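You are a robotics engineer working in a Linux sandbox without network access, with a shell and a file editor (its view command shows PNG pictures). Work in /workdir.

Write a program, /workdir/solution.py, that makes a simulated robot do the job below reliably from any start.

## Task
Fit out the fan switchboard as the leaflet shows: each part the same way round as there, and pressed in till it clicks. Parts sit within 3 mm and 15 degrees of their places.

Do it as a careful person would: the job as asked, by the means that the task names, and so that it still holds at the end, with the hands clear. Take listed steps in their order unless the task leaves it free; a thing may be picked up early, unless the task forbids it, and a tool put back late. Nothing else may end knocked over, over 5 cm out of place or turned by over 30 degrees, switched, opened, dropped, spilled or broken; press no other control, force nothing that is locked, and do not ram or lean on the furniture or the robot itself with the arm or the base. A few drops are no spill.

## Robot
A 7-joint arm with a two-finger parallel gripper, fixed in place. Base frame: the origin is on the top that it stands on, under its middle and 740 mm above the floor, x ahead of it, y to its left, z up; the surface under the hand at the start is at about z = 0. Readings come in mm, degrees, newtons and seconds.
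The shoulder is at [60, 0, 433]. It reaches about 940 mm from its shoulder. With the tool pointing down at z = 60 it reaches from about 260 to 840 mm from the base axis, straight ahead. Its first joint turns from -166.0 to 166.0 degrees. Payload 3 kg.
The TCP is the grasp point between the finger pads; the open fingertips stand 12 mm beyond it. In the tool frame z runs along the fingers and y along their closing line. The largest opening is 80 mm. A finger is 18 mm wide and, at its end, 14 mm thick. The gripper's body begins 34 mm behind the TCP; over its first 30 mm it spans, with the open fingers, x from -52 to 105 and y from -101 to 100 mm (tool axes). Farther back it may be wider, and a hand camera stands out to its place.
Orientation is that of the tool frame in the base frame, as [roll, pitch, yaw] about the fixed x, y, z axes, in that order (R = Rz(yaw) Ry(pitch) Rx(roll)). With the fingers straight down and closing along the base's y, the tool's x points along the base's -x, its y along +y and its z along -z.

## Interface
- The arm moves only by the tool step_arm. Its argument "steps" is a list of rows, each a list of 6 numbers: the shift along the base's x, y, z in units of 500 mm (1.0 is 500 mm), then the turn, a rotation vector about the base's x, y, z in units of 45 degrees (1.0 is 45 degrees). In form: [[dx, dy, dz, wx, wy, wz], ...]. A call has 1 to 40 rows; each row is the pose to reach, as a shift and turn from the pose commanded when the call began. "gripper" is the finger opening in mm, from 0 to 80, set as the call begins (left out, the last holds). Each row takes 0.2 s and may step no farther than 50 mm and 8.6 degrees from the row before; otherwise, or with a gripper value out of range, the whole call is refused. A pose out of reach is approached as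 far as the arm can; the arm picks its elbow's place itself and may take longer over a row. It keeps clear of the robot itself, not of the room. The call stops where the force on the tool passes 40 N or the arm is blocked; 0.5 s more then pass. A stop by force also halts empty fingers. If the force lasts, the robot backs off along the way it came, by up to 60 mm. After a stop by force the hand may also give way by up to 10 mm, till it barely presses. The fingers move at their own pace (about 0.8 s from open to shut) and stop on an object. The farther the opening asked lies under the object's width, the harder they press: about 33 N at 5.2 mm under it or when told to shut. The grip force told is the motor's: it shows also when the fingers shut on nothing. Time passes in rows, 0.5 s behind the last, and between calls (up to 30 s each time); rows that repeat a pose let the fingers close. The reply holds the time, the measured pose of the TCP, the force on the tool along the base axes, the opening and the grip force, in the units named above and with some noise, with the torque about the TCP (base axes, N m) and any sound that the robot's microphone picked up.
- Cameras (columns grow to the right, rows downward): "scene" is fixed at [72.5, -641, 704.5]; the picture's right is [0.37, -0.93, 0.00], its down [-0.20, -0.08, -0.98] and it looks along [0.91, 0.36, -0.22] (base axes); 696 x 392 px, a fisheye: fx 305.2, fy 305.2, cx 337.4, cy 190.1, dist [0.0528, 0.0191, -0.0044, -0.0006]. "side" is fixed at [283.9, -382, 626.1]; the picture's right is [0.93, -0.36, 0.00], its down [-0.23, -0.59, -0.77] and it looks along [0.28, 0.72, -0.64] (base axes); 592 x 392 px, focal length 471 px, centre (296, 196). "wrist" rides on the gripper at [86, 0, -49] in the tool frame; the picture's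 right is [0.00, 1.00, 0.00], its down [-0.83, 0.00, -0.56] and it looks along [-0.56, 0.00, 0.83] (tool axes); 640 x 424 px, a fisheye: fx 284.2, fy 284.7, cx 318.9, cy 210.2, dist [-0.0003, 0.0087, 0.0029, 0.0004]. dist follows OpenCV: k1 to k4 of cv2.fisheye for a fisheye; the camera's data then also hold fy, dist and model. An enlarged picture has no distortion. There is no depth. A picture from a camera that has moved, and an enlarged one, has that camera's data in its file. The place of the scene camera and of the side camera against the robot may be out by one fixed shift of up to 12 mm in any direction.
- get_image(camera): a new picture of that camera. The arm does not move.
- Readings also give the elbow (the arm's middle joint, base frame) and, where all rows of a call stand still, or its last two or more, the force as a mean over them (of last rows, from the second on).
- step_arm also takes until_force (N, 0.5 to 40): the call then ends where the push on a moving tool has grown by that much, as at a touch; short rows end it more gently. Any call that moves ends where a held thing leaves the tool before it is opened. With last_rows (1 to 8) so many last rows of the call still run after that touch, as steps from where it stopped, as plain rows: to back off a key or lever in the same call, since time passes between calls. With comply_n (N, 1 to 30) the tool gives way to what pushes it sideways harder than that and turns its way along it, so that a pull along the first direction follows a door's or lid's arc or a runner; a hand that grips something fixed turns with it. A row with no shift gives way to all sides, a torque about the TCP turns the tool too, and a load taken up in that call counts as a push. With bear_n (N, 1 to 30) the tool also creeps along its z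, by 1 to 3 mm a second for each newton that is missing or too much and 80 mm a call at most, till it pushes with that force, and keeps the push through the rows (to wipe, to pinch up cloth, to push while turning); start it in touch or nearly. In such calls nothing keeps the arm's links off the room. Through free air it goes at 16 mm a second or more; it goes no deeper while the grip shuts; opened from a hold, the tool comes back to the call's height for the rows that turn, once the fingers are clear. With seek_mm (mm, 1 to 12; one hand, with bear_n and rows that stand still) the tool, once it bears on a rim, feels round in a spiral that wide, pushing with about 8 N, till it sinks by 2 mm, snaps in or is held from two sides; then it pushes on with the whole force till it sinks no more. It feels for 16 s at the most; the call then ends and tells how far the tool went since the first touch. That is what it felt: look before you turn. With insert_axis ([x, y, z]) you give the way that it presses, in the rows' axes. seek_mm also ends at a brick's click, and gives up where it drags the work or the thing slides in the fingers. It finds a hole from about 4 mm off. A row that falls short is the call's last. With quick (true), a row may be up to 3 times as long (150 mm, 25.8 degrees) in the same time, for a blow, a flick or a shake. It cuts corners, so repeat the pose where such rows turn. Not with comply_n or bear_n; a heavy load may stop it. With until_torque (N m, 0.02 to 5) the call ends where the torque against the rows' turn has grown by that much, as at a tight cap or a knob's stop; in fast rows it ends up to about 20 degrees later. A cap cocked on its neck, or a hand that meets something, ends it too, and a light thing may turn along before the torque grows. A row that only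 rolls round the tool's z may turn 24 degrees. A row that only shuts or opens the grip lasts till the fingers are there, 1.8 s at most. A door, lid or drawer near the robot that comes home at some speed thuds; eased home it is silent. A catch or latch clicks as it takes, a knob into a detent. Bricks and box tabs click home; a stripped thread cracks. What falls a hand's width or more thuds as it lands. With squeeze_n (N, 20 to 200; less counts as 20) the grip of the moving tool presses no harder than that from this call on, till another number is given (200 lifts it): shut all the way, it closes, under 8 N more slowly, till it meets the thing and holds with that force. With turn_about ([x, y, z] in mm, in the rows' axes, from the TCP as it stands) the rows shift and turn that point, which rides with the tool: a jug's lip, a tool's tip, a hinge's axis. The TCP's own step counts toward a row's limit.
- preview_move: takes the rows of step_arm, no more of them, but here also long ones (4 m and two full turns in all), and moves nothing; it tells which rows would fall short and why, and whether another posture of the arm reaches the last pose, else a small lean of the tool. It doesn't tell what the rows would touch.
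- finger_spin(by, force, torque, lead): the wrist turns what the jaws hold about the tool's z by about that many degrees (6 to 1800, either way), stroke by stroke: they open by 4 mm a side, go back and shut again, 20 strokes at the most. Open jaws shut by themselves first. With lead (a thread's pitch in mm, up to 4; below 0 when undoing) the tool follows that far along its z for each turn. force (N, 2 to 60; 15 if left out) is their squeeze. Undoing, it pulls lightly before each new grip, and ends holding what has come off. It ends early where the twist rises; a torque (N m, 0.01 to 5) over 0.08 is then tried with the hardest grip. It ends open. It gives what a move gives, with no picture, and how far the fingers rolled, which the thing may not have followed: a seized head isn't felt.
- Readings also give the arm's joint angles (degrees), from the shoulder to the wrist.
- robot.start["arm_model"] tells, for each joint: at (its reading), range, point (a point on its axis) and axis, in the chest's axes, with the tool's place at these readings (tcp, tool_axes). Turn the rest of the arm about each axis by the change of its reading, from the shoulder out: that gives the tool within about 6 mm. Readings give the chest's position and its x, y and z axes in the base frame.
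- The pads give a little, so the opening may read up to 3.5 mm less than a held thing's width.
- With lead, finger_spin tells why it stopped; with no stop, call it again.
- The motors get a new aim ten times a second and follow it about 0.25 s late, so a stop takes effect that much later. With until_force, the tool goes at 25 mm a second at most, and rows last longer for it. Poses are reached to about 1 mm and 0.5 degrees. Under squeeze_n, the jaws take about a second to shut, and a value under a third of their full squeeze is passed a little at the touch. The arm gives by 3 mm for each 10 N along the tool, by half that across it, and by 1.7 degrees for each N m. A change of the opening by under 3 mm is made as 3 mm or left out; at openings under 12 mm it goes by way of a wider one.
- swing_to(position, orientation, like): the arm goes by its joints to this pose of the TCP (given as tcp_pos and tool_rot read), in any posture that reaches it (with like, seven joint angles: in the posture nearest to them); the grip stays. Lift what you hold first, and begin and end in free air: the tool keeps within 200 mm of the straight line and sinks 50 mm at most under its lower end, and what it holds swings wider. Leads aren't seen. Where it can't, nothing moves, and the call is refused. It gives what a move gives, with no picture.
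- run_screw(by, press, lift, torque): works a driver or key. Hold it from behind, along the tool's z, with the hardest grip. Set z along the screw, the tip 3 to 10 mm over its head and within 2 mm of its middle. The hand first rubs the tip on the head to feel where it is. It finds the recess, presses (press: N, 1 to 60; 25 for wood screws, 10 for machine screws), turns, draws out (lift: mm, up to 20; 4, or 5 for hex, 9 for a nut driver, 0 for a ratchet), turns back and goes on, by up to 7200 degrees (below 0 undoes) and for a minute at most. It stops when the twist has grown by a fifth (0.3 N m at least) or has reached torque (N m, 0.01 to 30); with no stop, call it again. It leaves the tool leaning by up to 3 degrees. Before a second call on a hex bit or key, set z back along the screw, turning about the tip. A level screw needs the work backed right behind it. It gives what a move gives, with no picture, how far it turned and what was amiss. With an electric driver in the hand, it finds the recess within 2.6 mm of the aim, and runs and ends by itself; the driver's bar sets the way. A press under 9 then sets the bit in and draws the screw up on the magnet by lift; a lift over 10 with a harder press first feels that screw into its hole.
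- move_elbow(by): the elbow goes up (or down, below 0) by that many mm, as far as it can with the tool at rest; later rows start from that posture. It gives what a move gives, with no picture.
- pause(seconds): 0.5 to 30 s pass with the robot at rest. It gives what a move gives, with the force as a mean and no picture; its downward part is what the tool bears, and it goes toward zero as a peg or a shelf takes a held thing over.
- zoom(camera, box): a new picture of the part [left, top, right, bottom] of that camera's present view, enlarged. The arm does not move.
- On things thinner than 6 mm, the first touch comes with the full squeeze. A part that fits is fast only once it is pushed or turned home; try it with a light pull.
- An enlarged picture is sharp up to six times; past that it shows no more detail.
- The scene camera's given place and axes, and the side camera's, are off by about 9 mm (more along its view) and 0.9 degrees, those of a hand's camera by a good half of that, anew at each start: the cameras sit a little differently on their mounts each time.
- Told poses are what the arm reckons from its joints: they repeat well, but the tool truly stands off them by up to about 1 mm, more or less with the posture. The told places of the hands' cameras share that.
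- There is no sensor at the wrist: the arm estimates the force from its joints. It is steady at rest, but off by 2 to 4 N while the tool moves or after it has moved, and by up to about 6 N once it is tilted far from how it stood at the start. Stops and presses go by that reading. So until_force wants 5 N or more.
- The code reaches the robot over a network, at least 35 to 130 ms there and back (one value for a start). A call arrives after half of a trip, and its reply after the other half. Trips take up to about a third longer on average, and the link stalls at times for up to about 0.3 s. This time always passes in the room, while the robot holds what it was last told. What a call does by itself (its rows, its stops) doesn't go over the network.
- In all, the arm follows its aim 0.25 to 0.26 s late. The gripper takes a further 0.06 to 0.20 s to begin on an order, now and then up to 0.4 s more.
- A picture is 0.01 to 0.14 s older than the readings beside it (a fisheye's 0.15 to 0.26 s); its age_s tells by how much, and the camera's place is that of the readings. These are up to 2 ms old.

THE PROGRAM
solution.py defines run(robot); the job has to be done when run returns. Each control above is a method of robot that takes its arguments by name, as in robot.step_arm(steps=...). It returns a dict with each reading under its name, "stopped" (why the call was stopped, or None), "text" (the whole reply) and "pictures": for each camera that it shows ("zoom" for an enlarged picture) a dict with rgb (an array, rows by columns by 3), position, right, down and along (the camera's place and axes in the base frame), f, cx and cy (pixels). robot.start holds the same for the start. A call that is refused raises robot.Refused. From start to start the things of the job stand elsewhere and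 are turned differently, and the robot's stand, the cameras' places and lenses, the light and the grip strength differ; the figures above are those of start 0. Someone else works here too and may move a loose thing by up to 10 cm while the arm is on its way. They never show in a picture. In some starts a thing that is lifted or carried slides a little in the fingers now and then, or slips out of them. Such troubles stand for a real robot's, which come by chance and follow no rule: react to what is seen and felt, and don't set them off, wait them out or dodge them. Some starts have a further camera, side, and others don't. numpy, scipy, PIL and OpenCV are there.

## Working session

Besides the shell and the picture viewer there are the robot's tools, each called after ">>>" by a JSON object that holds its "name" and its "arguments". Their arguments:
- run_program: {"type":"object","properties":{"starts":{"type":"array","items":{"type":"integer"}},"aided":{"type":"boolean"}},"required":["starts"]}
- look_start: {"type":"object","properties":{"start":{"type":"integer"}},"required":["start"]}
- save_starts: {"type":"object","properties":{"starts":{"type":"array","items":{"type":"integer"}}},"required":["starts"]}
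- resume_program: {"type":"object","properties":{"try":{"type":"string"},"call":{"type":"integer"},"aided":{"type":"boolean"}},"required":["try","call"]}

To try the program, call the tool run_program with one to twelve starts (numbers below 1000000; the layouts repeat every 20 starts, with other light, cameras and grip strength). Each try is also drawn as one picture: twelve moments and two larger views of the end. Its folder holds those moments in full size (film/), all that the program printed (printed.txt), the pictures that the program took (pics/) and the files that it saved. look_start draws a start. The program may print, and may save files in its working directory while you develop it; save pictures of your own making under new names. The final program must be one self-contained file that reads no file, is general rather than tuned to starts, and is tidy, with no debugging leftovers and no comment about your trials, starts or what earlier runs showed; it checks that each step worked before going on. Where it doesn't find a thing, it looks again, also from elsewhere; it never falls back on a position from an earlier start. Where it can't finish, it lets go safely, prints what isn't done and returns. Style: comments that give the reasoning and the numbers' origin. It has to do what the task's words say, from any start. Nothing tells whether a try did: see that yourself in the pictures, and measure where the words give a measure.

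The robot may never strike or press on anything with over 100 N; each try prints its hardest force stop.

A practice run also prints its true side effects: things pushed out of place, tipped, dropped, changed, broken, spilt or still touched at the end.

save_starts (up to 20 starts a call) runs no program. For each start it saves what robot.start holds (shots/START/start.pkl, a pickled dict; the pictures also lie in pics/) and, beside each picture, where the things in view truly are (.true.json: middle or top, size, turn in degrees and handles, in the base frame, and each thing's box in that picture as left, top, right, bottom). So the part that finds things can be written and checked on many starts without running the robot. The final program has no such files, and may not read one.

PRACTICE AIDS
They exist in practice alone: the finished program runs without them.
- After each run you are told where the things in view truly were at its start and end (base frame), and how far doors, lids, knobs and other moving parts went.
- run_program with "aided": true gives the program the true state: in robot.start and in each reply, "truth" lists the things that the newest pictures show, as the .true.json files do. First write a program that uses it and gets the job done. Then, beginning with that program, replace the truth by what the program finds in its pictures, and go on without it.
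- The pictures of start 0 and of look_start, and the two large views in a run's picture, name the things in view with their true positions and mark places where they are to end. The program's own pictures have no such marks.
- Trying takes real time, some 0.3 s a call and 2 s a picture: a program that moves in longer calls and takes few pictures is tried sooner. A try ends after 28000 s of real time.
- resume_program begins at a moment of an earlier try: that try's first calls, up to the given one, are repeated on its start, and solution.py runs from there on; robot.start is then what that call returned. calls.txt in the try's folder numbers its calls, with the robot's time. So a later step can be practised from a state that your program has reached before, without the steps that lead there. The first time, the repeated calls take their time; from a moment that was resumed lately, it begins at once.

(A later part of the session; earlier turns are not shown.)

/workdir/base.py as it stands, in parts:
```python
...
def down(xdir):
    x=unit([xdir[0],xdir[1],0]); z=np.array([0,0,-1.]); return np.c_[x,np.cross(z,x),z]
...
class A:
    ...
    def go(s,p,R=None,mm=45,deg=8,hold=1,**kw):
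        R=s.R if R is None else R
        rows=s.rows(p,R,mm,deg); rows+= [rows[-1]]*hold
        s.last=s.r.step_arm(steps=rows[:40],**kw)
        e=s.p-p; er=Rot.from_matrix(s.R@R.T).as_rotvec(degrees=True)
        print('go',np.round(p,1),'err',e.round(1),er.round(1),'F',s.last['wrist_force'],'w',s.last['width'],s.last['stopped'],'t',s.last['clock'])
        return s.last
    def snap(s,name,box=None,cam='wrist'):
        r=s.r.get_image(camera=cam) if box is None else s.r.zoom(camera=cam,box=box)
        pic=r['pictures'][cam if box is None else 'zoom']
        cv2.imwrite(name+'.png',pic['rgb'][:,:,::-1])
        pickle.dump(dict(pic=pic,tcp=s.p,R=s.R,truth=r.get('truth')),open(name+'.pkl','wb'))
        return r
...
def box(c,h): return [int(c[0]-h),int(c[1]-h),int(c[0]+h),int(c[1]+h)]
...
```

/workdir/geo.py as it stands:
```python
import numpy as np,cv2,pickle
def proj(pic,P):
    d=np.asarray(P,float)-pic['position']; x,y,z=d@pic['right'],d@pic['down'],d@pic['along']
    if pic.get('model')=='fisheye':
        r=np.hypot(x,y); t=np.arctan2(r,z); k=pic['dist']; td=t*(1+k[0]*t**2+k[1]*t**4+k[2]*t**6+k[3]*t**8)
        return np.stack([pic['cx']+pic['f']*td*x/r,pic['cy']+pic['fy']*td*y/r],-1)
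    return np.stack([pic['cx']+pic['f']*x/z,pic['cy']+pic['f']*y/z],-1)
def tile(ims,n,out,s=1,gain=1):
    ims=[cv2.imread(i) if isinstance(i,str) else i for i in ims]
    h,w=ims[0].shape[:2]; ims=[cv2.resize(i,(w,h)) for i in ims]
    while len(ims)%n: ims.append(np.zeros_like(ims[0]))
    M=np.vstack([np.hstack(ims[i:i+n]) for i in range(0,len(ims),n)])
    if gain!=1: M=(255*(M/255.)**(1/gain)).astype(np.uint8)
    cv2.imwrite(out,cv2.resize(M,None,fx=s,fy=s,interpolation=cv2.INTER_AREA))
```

>>> {"name": "run_program", "arguments": {"starts": [5], "aided": true}}

```text
start 5: the program ran to its end; ended at 111 s after 80 calls; force stops 0; side effects: none; picture: runs/005_start5/film.png
truly, at the start (base frame, mm): white switch module middle [755.0, 381.0, 11.0], turned -102.0 degrees; white switch module middle [674.0, 145.0, 11.0], turned -154.0 degrees; white switch module middle [409.0, 346.0, 11.0], turned 93.0 degrees; white switch module middle [535.0, 5.0, 11.0], turned 123.0 degrees; red indicator module middle [490.0, 367.0, 11.0], turned 155.0 degrees; ivory fuse holder middle [627.0, 272.0, 11.0], turned 86.0 degrees; cream fan regulator middle [293.0, -41.0, 20.0], turned 53.0 degrees; grey dimmer module middle [233.0, 195.0, 11.0], turned 93.0 degrees; white socket module middle [185.0, 38.0, 15.0], turned -87.0 degrees; green fuse carrier middle [382.0, 263.0, 8.0], turned -35.0 degrees; blue regulator knob middle [281.0, 88.0, 8.0], turned 5.0 degrees; black dimmer knob middle [219.0, -86.0, 8.0], turned 83.0 degrees; fan switchboard middle [483.0, 153.0, 23.0], turned -135.0 degrees
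truly, at the end (base frame, mm): white switch module middle [755.0, 381.0, 11.0], turned -102.0 degrees; white switch module middle [674.0, 145.0, 11.0], turned -154.0 degrees; white switch module middle [409.0, 346.0, 11.0], turned 93.0 degrees; white switch module middle [535.0, 5.0, 11.0], turned 123.0 degrees; red indicator module middle [490.0, 367.0, 11.0], turned 155.0 degrees; ivory fuse holder middle [627.0, 272.0, 11.0], turned 86.0 degrees; cream fan regulator middle [293.0, -41.0, 20.0], turned 53.0 degrees; grey dimmer module middle [233.0, 195.0, 11.0], turned 93.0 degrees; white socket module middle [185.0, 38.0, 15.0], turned -87.0 degrees; green fuse carrier middle [382.0, 263.0, 8.0], turned -35.0 degrees; blue regulator knob middle [281.0, 88.0, 8.0], turned 5.0 degrees; black dimmer knob middle [219.0, -86.0, 8.0], turned 83.0 degrees; fan switchboard middle [483.0, 153.0, 23.0], turned -135.0 degrees; leaflet middle [694.0, -58.0, 133.0], turned -135.0 degrees
8.1 -99.8 163.7] err [ 7.5 61.6 -0.6] [ -7.5  13.5 -75.4] F [1.1, 0.6, 1.2] w 80.0 None t 52.3
go [262.3 219.5 163.5] err [-0.1  0.2  1. ] [-0.1  0.2  0.1] F [2.2, -0.2, 0.6] w 80.0 None t 54.9
go [174.6 146.2 148.5] err [34.2 27.8  6.1] [-10.5  12.5  -0. ] F [0.0, 0.3, 0.7] w 80.0 None t 57.0
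go [180.8 231.7 154.7] err [-0.1  0.  -0.4] [ 0.1  0.1 -0. ] F [-0.6, 0.5, 1.2] w 80.0 None t 60.3
go [259.9 137.1 154.7] err [0.1 0.2 0.6] [ 0.2 -0.2 -0.2] F [-1.0, -0.5, 2.1] w 80.0 None t 65.4
go [222.4  45.7 167.5] err [ 31.6  76.7 -10.5] [ 32.3 -16.3  83.4] F [0.0, -0.2, 0.3] w 80.0 None t 66.6
go [110.5  22.7 152.5] err [143.5  99.7   4.5] [-6.3 10.7 87.5] F [0.0, -0.2, 0.3] w 80.0 None t 67.5
go [156.4  95.1 158.7] err [97.6 27.3 -1.7] [  4.1   9.2 162.4] F [0.1, -0.2, 0.3] w 80.0 None t 68.4
go [181.2 -25.7 158.7] err [ 72.8 148.1  -1.7] [-5.4  4.3 12.6] F [0.0, -0.2, 0.2] w 80.0 None t 69.2
go [413.4 284.6 160.5] err [-0.7  0.2  0.2] [ 0.2 -0.1 -0.3] F [1.2, -0.1, 1.7] w 80.0 None t 72.3
go [319.3 219.8 145.5] err [ 0.5 -0.1 -0.5] [ 0.  -0.2  0.2] F [-0.4, -0.7, 2.2] w 80.0 None t 75.2
go [333.4 304.4 151.7] err [-0.2 -0.2 -0.2] [-0.1  0.2 -0.5] F [-0.6, 0.3, 0.4] w 80.0 None t 78.5
go [403.4 202.9 151.7] err [ 0.3  0.5 -0.1] [-0.2 -0.1  0.2] F [1.1, 0.2, 0.6] w 80.0 None t 83.5
go [317.4  99.4 160.5] err [-0.6 -0.5  0.1] [ 0.2 -0.  -0.1] F [1.8, -0.6, 1.2] w 80.0 None t 87.4
go [208.4  65.3 145.5] err [50.  15.5  6.9] [-5.8 18.6  0.1] F [-0.1, -1.7, 0.6] w 80.0 None t 89.0
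go [246.8 141.9 151.7] err [ 11.8 -57.1   0.8] [ 5.  14.  70.1] F [0.1, -0.9, 1.6] w 80.0 None t 89.8
go [283.7  24.2 151.7] err [-21.4  54.7  -0.5] [-11.    8.  -70.4] F [0.7, -0.9, 1.6] w 80.0 None t 90.9
go [254.5 -99.9 160.5] err [ 0.2 -0.2 -0.1] [0.  0.1 0. ] F [1.4, 0.3, 2.7] w 80.0 None t 93.6
go [148.2 -58.2 145.5] err [ 72.5 -28.    9.7] [10.5 27.2 -0.1] F [1.9, 0.2, 1.3] w 80.0 None t 95.1
go [226.2 -22.6 151.7] err [ -4.6 -63.    3.3] [21.8 13.3 72.1] F [1.0, -0.3, 1.6] w 80.0 None t 96.0
go [ 181.1 -137.3  151.7] err [41.7 49.3  2.4] [ -7.1  24.2 -73.7] F [1.3, -0.7, 2.0] w 80.0 None t 96.9
go [517.4 163.9 235.5] err [-1.  0.  0.] [ 0.2 -0.2 -0.1] F [1.0, -1.9, 0.5] w 80.0 None t 99.9
go [370.  117.2 203. ] err [0.3 0.7 0.1] [-0.2  0.2  0.1] F [0.3, 0.2, -0.1] w 80.0 None t 102.9
go [427.9 239.3 212.6] err [ 0.1 -0.4 -0.5] [-0.2 -0.1  0. ] F [-0.1, -1.4, 0.6] w 80.0 None t 106.1
go [487.6  50.7 212.6] err [0.2 0.3 0.1] [-0.1 -0.  -0.1] F [-0.1, -0.8, -0.3] w 80.0 None t 111.2
```

```bash
cd /workdir; python3 -c "
from geo import *
d='runs/005_start5/'
tile([d+f'{n}{k}.png' for n in ('white_switch_module','red_indicator_module','ivory_fuse_holder','green_fuse_carrier') for k in range(4)],4,'v/a.png',.7,1.3)
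tile([d+f'{n}{k}.png' for n in ('grey_dimmer_module','cream_fan_regulator','blue_regulator_knob','fan_switchboard') for k in range(4)],4,'v/b.png',.7,1.3)
"
```

```text
(no output)
```

View /workdir/v/a.png

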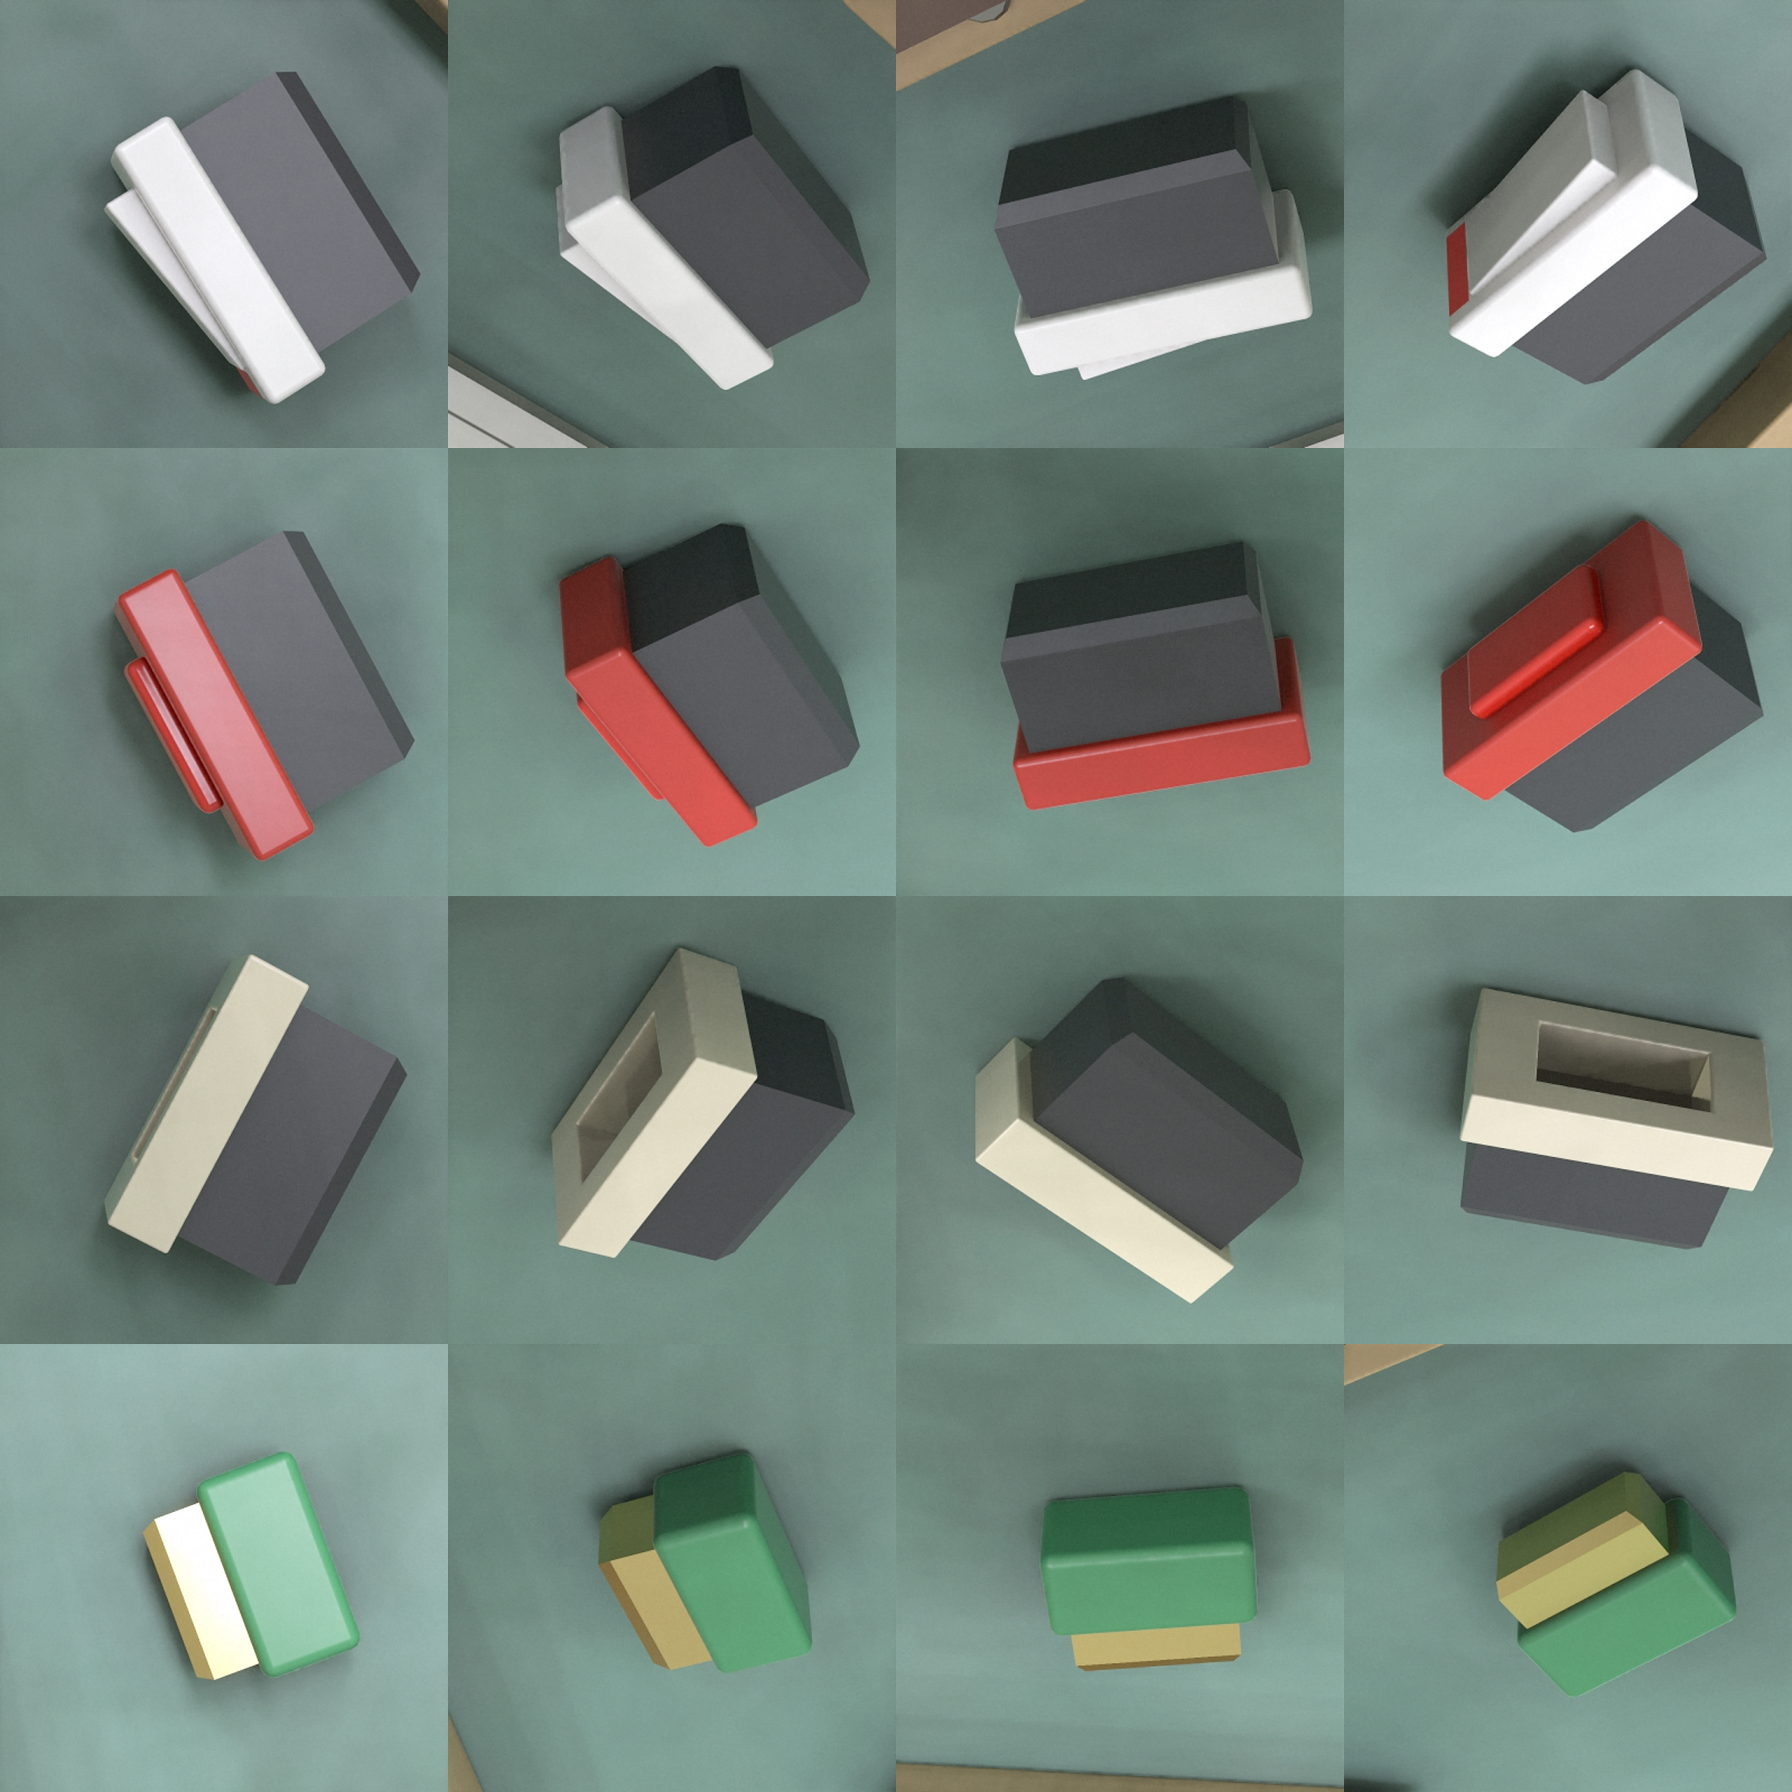

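View /workdir/v/b.png

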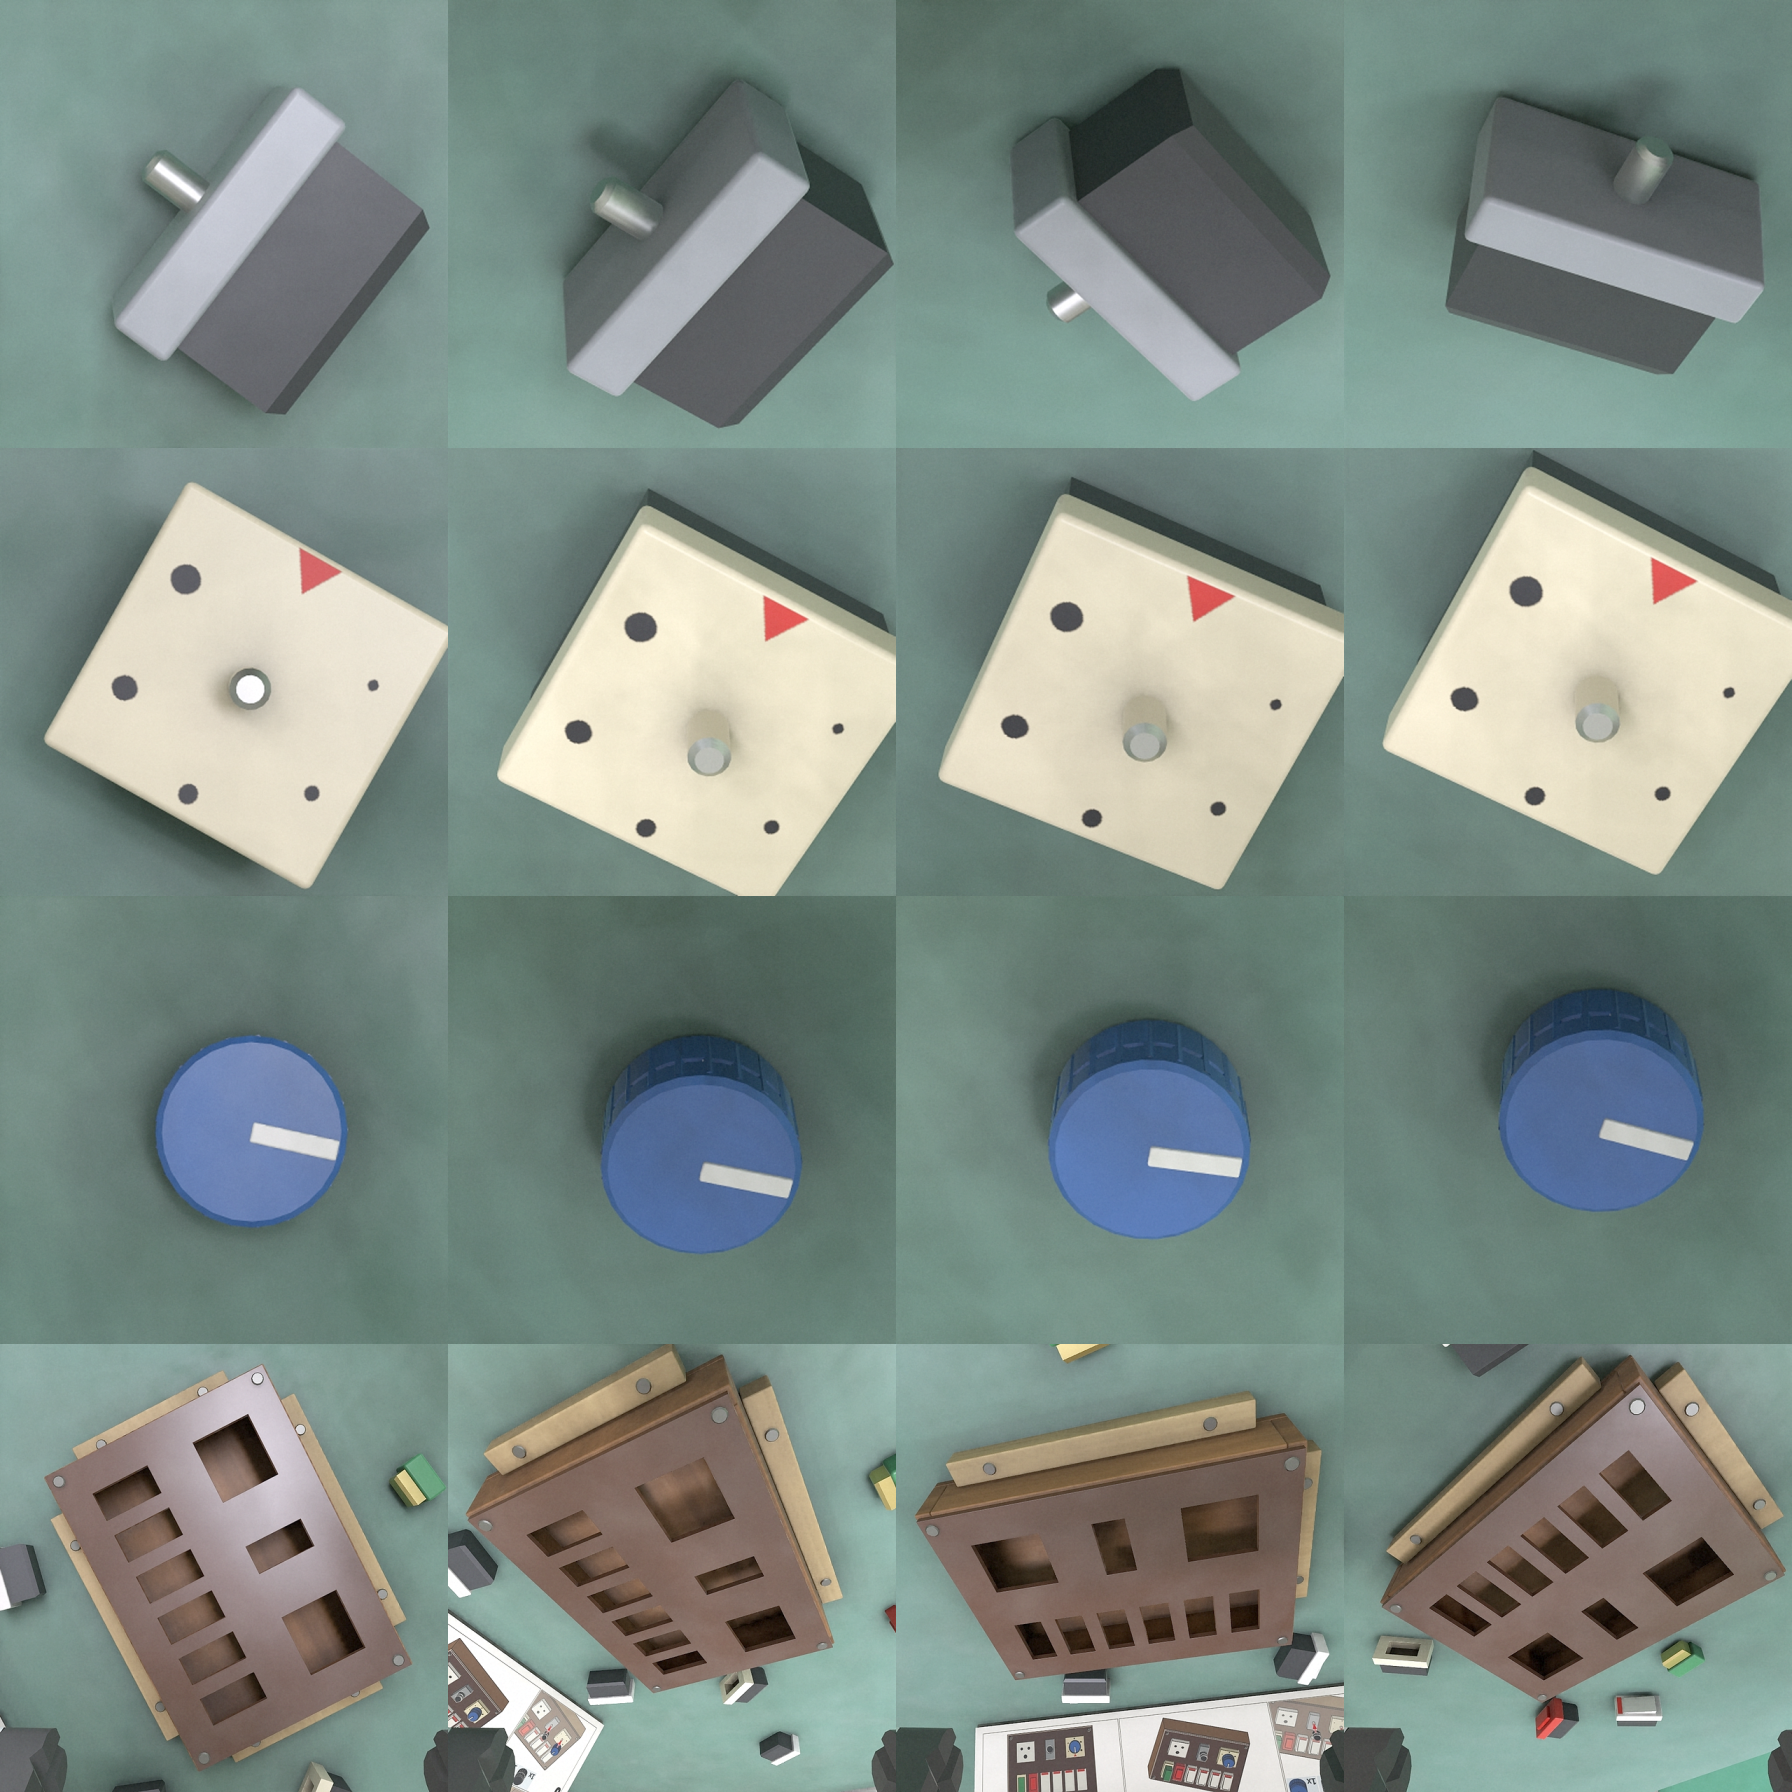

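```bash
cd /workdir; cat >> geo.py <<'E'
def load(f): return pickle.load(open(f,'rb'))
def ortho(pic,c,yaw,z,w,h,s):
    X,Y=np.meshgrid((np.arange(int(w*s))-w*s/2+.5)/s,-(np.arange(int(h*s))-h*s/2+.5)/s)
    a=np.radians(yaw); P=np.stack([c[0]+X*np.cos(a)-Y*np.sin(a),c[1]+X*np.sin(a)+Y*np.cos(a),0*X+z],-1)
    uv=proj(pic,P).astype(np.float32)
    uv[((P-pic['position'])@pic['along'])<0]=-1
    return cv2.remap(pic['rgb'],uv[...,0],uv[...,1],cv2.INTER_LINEAR)[:,:,::-1].copy()
def grid(im,s,step,col=(0,255,255)):
    h,w=im.shape[:2]; o=im.copy()
    for k in range(-100,100):
        x=int(w/2+k*step*s); y=int(h/2-k*step*s)
        cv2.line(o,(x,0),(x,h),col,1); cv2.line(o,(0,y),(w,y),col,1)
    im=cv2.addWeighted(im,.75,o,.25,0)
    for k in range(-100,100,2):
        x=int(w/2+k*step*s); y=int(h/2-k*step*s)
        cv2.putText(im,str(k*step),(x,12),0,.35,col); cv2.putText(im,str(k*step),(0,y),0,.35,col)
    return im
E
python3 -c "
from geo import *
d='runs/005_start5/'
p=load(d+'fan_switchboard0.pkl')['pic']
a=grid(ortho(p,(483,153),-135,46,280,220,4),4,10)
ims=[]
for s,c in ((3,'side'),(14,'side'),(17,'side'),(12,'side')):
    p=load(f'shots/{s}/start.pkl')['pictures'][c]
    ims.append(grid(ortho(p,(0,0),-90,100,700,700,.8),.8,50))
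tile(ims,2,'v/b.png',1,1.5)
cv2.imwrite('v/a.png',a)
"
```

```text
(no output)
```

View /workdir/v/a.png

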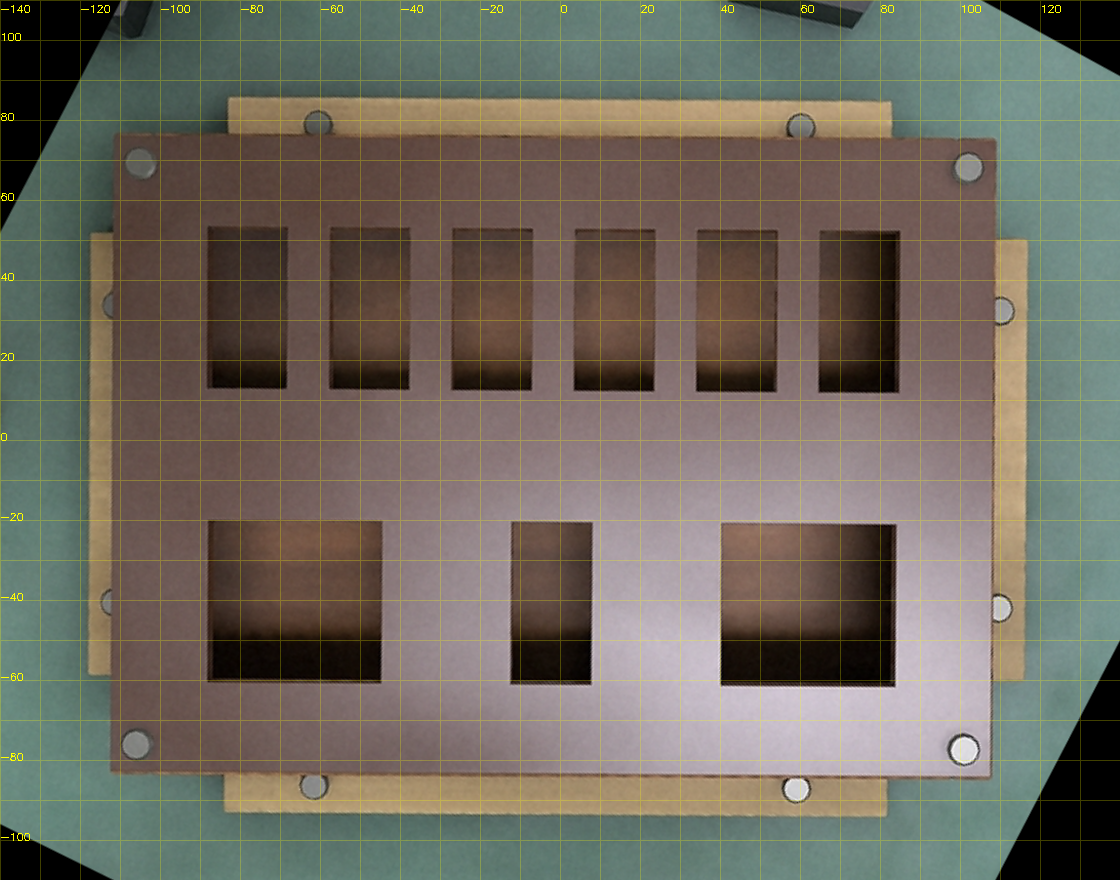

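View /workdir/v/b.png

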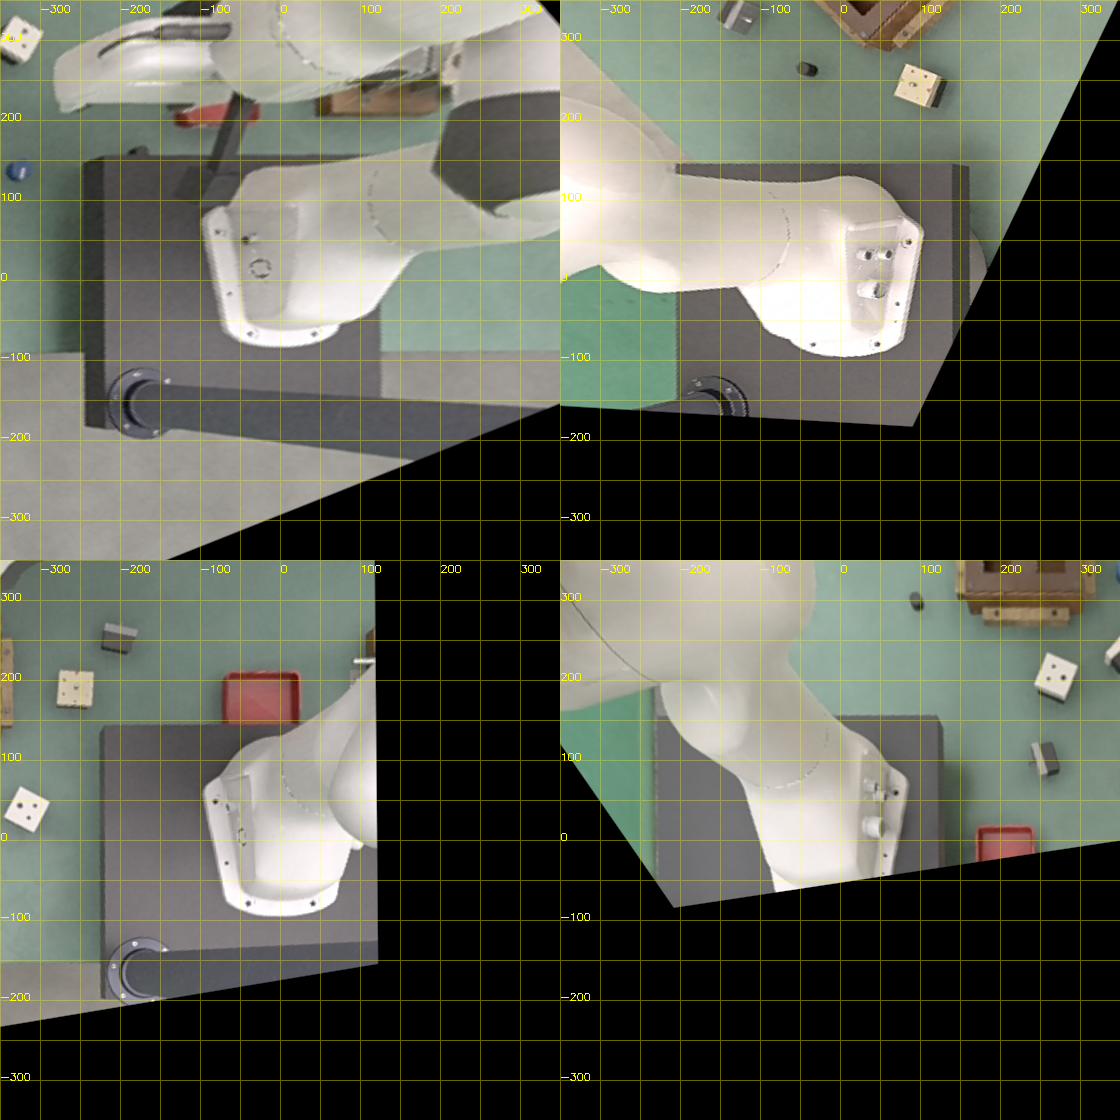

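```bash
cd /workdir; cat > p4.py <<'E'
def show(tag,r): print(tag,'|',' ; '.join(l for l in r['text'].split('\n') if not l.startswith(('chest','elbow','joint'))))
def run(robot):
    a=A(robot)
    def step(tag,rows,**kw):
        a.last=robot.step_arm(steps=[[x/500,y/500,z/500,0,0,0] for x,y,z in rows],**kw); show(tag,a.last); return a.last
    T={t['name']:t for t in robot.start['truth']}
    s=T['white socket module']; c=np.array(s['centre']); yaw=np.radians(s['yaw'])
    ex=np.array([np.cos(yaw),np.sin(yaw),0]); R=down(ex)
    a.go([c[0],c[1],120],R,hold=3)
    for i in range(3): step('zero',[(0,0,0)])
    for i in range(2): step('zero3',[(0,0,0)]*3)
    for i in range(3): step('x.3',[(.3,0,0)])
    for i in range(3): step('x-.3',[(-.3,0,0)]*3)
    show('pause',robot.pause(seconds=1))
    a.snap('s0',box([319,210],200))
    a.go([c[0],c[1],35],R,mm=20,hold=2,gripper=60)
    a.snap('s1',box([319,280],130))
    step('close',[(0,0,0)]*2,gripper=0)
    step('close',[(0,0,0)]*2)
    a.snap('s2',box([319,280],130))
    step('lift',[(0,0,20),(0,0,40),(0,0,60)])
    B=np.array([350,-283,0.]); bx=np.array([-1,0,0.]); by=np.array([0,-1,0.])
    t=B+64*bx-36.5*by
    a.go(t+[0,0,100],down(bx),hold=2)
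    a.go(t+[0,0,86],down(bx),hold=2)
    a.snap('s3',box([319,280],130))
    step('down',[(0,0,-5*k) for k in range(1,8)],until_force=8)
    a.snap('s4',box([319,280],130))
    step('bear',[(0,0,0)]*10,bear_n=10,seek_mm=4)
    a.snap('s5',box([319,280],130))
    step('bear',[(0,0,0)]*10,bear_n=30)
    a.snap('s6',box([319,280],130))
    step('zero',[(0,0,0)]*3)
    step('pull',[(0,0,2*k) for k in range(1,6)],until_force=8)
    step('open',[(0,0,0)]*2,gripper=55)
    step('lift',[(0,0,20),(0,0,40),(0,0,60)])
    r=a.snap('s7',box([319,210],130))
    print([t for t in r['truth'] if 'socket' in t['name']])
E
cat base.py p4.py > solution.py
```

```text
(no output)
```

>>> {"name": "run_program", "arguments": {"starts": [8], "aided": true}}

```text
start 8: the program ran to its end; ended at 37 s after 34 calls; force stops 0; side effects: none; picture: runs/006_start8/film.png
truly, at the start (base frame, mm): white switch module middle [660.0, -230.0, 11.0], turned 5.0 degrees; white switch module middle [426.0, -155.0, 11.0], turned 57.0 degrees; white switch module middle [244.0, -171.0, 11.0], turned -108.0 degrees; white switch module middle [502.0, -439.0, 11.0], turned -55.0 degrees; red indicator module middle [692.0, -386.0, 11.0], turned 76.0 degrees; ivory fuse holder middle [534.0, -359.0, 11.0], turned 34.0 degrees; cream fan regulator middle [8.0, -225.0, 20.0], turned 8.0 degrees; grey dimmer module middle [393.0, -432.0, 11.0], turned 33.0 degrees; white socket module middle [137.0, -366.0, 15.0], turned 154.0 degrees; green fuse carrier middle [646.0, -295.0, 8.0], turned -78.0 degrees; blue regulator knob middle [34.0, -428.0, 8.0], turned -19.0 degrees; black dimmer knob middle [62.0, -265.0, 8.0], turned 104.0 degrees; fan switchboard middle [350.0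, -283.0, 23.0], turned 180.0 degrees; leaflet middle [350.0, -582.0, 133.0], turned 180.0 degrees
truly, at the end (base frame, mm): white switch module middle [660.0, -230.0, 11.0], turned 5.0 degrees; white switch module middle [426.0, -155.0, 11.0], turned 57.0 degrees; white switch module middle [244.0, -171.0, 11.0], turned -108.0 degrees; white switch module middle [502.0, -439.0, 11.0], turned -55.0 degrees; red indicator module middle [692.0, -386.0, 11.0], turned 76.0 degrees; ivory fuse holder middle [534.0, -359.0, 11.0], turned 34.0 degrees; cream fan regulator middle [8.0, -225.0, 20.0], turned 8.0 degrees; grey dimmer module middle [393.0, -432.0, 11.0], turned 33.0 degrees; white socket module middle [286.0, -246.0, 39.0], turned -180.0 degrees; green fuse carrier middle [646.0, -295.0, 8.0], turned -78.0 degrees; blue regulator knob middle [34.0, -428.0, 8.0], turned -19.0 degrees; black dimmer knob middle [62.0, -265.0, 8.0], turned 104.0 degrees; fan switchboard middle [349.0, -282.0, 23.0], turned -180.0 degrees; leaflet middle [350.0, -582.0, 133.0], turned 180.0 degrees; red scrap tray middle [-115.0, -253.0, 12.0], turned 180.0 degrees
 ; tcp_pos: [137.2, -365.9, 35.2] ; tool_rot: [-179.6, 0.0, 153.9] ; wrist_force: [-0.8, -0.3, 0.4] ; mean force: [-0.79, -0.3, 0.23] ; torque: [-0.04, -0.07, 0.12] ; width: 44.2 ; finger_force: 28.2
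lift | clock: 20.9 ; tcp_pos: [137.3, -366.0, 95.3] ; tool_rot: [-179.6, 0.0, 153.9] ; wrist_force: [-0.5, -2.1, -1.0] ; torque: [0.06, -0.17, 0.05] ; width: 44.2 ; finger_force: 28.0
go [ 286.  -246.5  100. ] err [-0.2  0.1  0.2] [ 0.1 -0.1  0. ] F [-0.2, 0.0, 0.5] w 44.2 None t 22.9
go [ 286.  -246.5   86. ] err [ 0.   0.2 -0.3] [ 0.1 -0.1  0. ] F [-0.6, -1.7, -1.1] w 44.2 None t 24.1
down | clock: 25.8 ; tcp_pos: [286.3, -246.9, 71.8] ; tool_rot: [179.9, 0.1, 180.0] ; wrist_force: [0.9, -1.1, -1.0] ; torque: [-0.04, 0.03, 0.03] ; width: 44.2 ; finger_force: 28.0 ; stopped in row 5: the force on the tool changed by as much as was asked; the commanded pose now lies on the row's line, as far along as the tool got
bear | clock: 28.8 ; tcp_pos: [286.7, -247.0, 59.0] ; tool_rot: [-179.6, 0.1, -180.0] ; wrist_force: [-0.3, -1.1, -0.2] ; mean force: [-0.06, -0.59, 4.19] ; torque: [0.15, -0.14, 0.12] ; width: 44.2 ; finger_force: 28.2 ; the tool went since the first touch: [-0.2, 0.2, -0.9] ; heard: snap ; stopped in row 10: it sank and bears again, or is held from two sides; the commanded pose is now the measured one
bear | clock: 31.6 ; tcp_pos: [286.7, -247.1, 58.9] ; tool_rot: [-179.6, 0.1, -179.9] ; wrist_force: [-4.8, 4.6, 30.6] ; mean force: [-4.4, 4.1, 27.56] ; torque: [0.27, -0.05, 0.11] ; width: 44.2 ; finger_force: 27.7
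zero | clock: 32.9 ; tcp_pos: [286.7, -247.1, 58.9] ; tool_rot: [-179.6, 0.1, -179.9] ; wrist_force: [-4.7, 4.5, 30.4] ; mean force: [-4.75, 4.52, 30.39] ; torque: [0.28, -0.04, 0.11] ; width: 44.2 ; finger_force: 28.1
pull | clock: 34.5 ; tcp_pos: [286.7, -247.1, 58.9] ; tool_rot: [-179.7, 0.1, -179.9] ; wrist_force: [-0.8, -0.4, 0.5] ; torque: [0.15, -0.14, 0.11] ; width: 44.2 ; finger_force: 28.4
open | clock: 35.7 ; tcp_pos: [286.7, -247.1, 58.9] ; tool_rot: [-179.7, 0.1, -179.9] ; wrist_force: [-0.5, -0.6, -0.5] ; mean force: [-0.47, -0.62, -0.34] ; torque: [0.11, -0.11, 0.11] ; width: 55.2 ; finger_force: 0.1
lift | clock: 36.9 ; tcp_pos: [286.6, -246.6, 119.6] ; tool_rot: [-179.7, 0.2, 180.0] ; wrist_force: [0.5, 0.2, -1.2] ; torque: [0.0, 0.02, -0.04] ; width: 55.2 ; finger_force: 0.0
[{'name': 'white socket module', 'centre': [286.0, -246.0, 39.0], 'size': [46.0, 45.0, 30.0], 'yaw': -180.0, 'tilt': 0, 'foot_top_z': [24.0, 54.0]}]
```

```bash
cd /workdir; head -n 17 runs/006_start8/printed.txt | cut -c1-260; python3 -c "
from geo import *
d='runs/006_start8/'
tile([d+f's{k}.png' for k in range(8)],4,'v/a.png',.7,1.3)
"
```

```text
go [ 137. -366.  120.] err [-0.3  0.1 -0.2] [ 0.2 -0.1  0. ] F [-0.6, -0.3, -0.1] w 80.0 None t 2.6
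zero | clock: 3.4 ; tcp_pos: [136.8, -366.0, 119.9] ; tool_rot: [179.8, 0.0, 154.0] ; wrist_force: [-0.6, -0.4, -0.1] ; mean force: [-0.61, -0.34, -0.09] ; torque: [-0.04, -0.09, 0.05] ; width: 80.0 ; finger_force: 0.0
zero | clock: 4.2 ; tcp_pos: [136.8, -366.0, 119.9] ; tool_rot: [179.8, 0.0, 154.0] ; wrist_force: [-0.6, -0.3, -0.1] ; mean force: [-0.6, -0.32, -0.09] ; torque: [-0.05, -0.09, 0.05] ; width: 80.0 ; finger_force: 0.1
zero | clock: 5.0 ; tcp_pos: [136.8, -366.0, 119.9] ; tool_rot: [179.8, 0.0, 154.0] ; wrist_force: [-0.5, -0.3, -0.1] ; mean force: [-0.58, -0.32, -0.09] ; torque: [-0.05, -0.09, 0.05] ; width: 80.0 ; finger_force: 0.1
zero3 | clock: 6.2 ; tcp_pos: [136.8, -366.0, 119.9] ; tool_rot: [179.8, 0.0, 154.0] ; wrist_force: [-0.6, -0.3, -0.1] ; mean force: [-0.58, -0.33, -0.09] ; torque: [-0.05, -0.09, 0.05] ; width: 80.0 ; finger_force: 0.0
zero3 | clock: 7.4 ; tcp_pos: [136.8, -366.0, 119.9] ; tool_rot: [179.8, 0.0, 154.0] ; wrist_force: [-0.6, -0.4, 0.0] ; mean force: [-0.58, -0.33, -0.11] ; torque: [-0.04, -0.09, 0.05] ; width: 80.0 ; finger_force: 0.0
x.3 | clock: 8.2 ; tcp_pos: [136.8, -366.0, 119.9] ; tool_rot: [179.8, 0.0, 154.0] ; wrist_force: [-0.5, -0.4, -0.1] ; torque: [-0.04, -0.09, 0.06] ; width: 80.0 ; finger_force: 0.2
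x.3 | clock: 9.0 ; tcp_pos: [136.8, -366.0, 119.9] ; tool_rot: [179.8, 0.0, 154.0] ; wrist_force: [-0.5, -0.3, -0.1] ; torque: [-0.05, -0.09, 0.05] ; width: 80.0 ; finger_force: 0.0
x.3 | clock: 9.8 ; tcp_pos: [138.4, -366.0, 119.6] ; tool_rot: [179.8, 0.0, 154.0] ; wrist_force: [-0.6, -0.2, -0.4] ; torque: [-0.1, -0.08, 0.03] ; width: 80.0 ; finger_force: 0.0
x-.3 | clock: 10.9 ; tcp_pos: [138.4, -366.0, 119.7] ; tool_rot: [179.8, 0.0, 154.0] ; wrist_force: [-0.6, -0.3, -0.4] ; mean force: [-0.59, -0.28, -0.41] ; torque: [-0.1, -0.08, 0.03] ; width: 80.0 ; finger_force: 0.1
x-.3 | clock: 12.2 ; tcp_pos: [136.9, -365.7, 119.7] ; tool_rot: [179.8, 0.0, 154.0] ; wrist_force: [-0.7, -0.7, -0.7] ; mean force: [-0.77, -0.73, -0.72] ; torque: [-0.05, -0.18, -0.01] ; width: 80.0 ; finger_force: 0.0
x-.3 | clock: 13.3 ; tcp_pos: [136.9, -365.7, 119.6] ; tool_rot: [179.8, 0.0, 154.0] ; wrist_force: [-0.7, -0.7, -0.7] ; mean force: [-0.75, -0.73, -0.72] ; torque: [-0.05, -0.18, -0.02] ; width: 80.0 ; finger_force: 0.1
pause | clock: 14.9 ; tcp_pos: [136.9, -365.7, 119.6] ; tool_rot: [179.8, 0.0, 154.0] ; wrist_force: [-0.7, -0.8, -0.7] ; mean force: [-0.74, -0.73, -0.7] ; torque: [-0.04, -0.19, -0.02] ; width: 80.0 ; finger_force: 0.0
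go [ 137. -366.   35.] err [ 0.2 -0.1  0.2] [-0.4  0.2 -0.1] F [-0.9, -0.3, 0.1] w 60.0 None t 17.1
close | clock: 18.6 ; tcp_pos: [137.2, -365.9, 35.2] ; tool_rot: [-179.6, 0.0, 153.9] ; wrist_force: [-0.8, -0.3, 0.3] ; mean force: [-0.81, -0.29, 0.22] ; torque: [-0.03, -0.07, 0.12] ; width: 44.2 ; finger_force: 27.8
close | clock: 19.6 ; tcp_pos: [137.2, -365.9, 35.2] ; tool_rot: [-179.6, 0.0, 153.9] ; wrist_force: [-0.8, -0.3, 0.4] ; mean force: [-0.79, -0.3, 0.23] ; torque: [-0.04, -0.07, 0.12] ; width: 44.2 ; finger_force: 28.2
lift | clock: 20.9 ; tcp_pos: [137.3, -366.0, 95.3] ; tool_rot: [-179.6, 0.0, 153.9] ; wrist_force: [-0.5, -2.1, -1.0] ; torque: [0.06, -0.17, 0.05] ; width: 44.2 ; finger_force: 28.0
```

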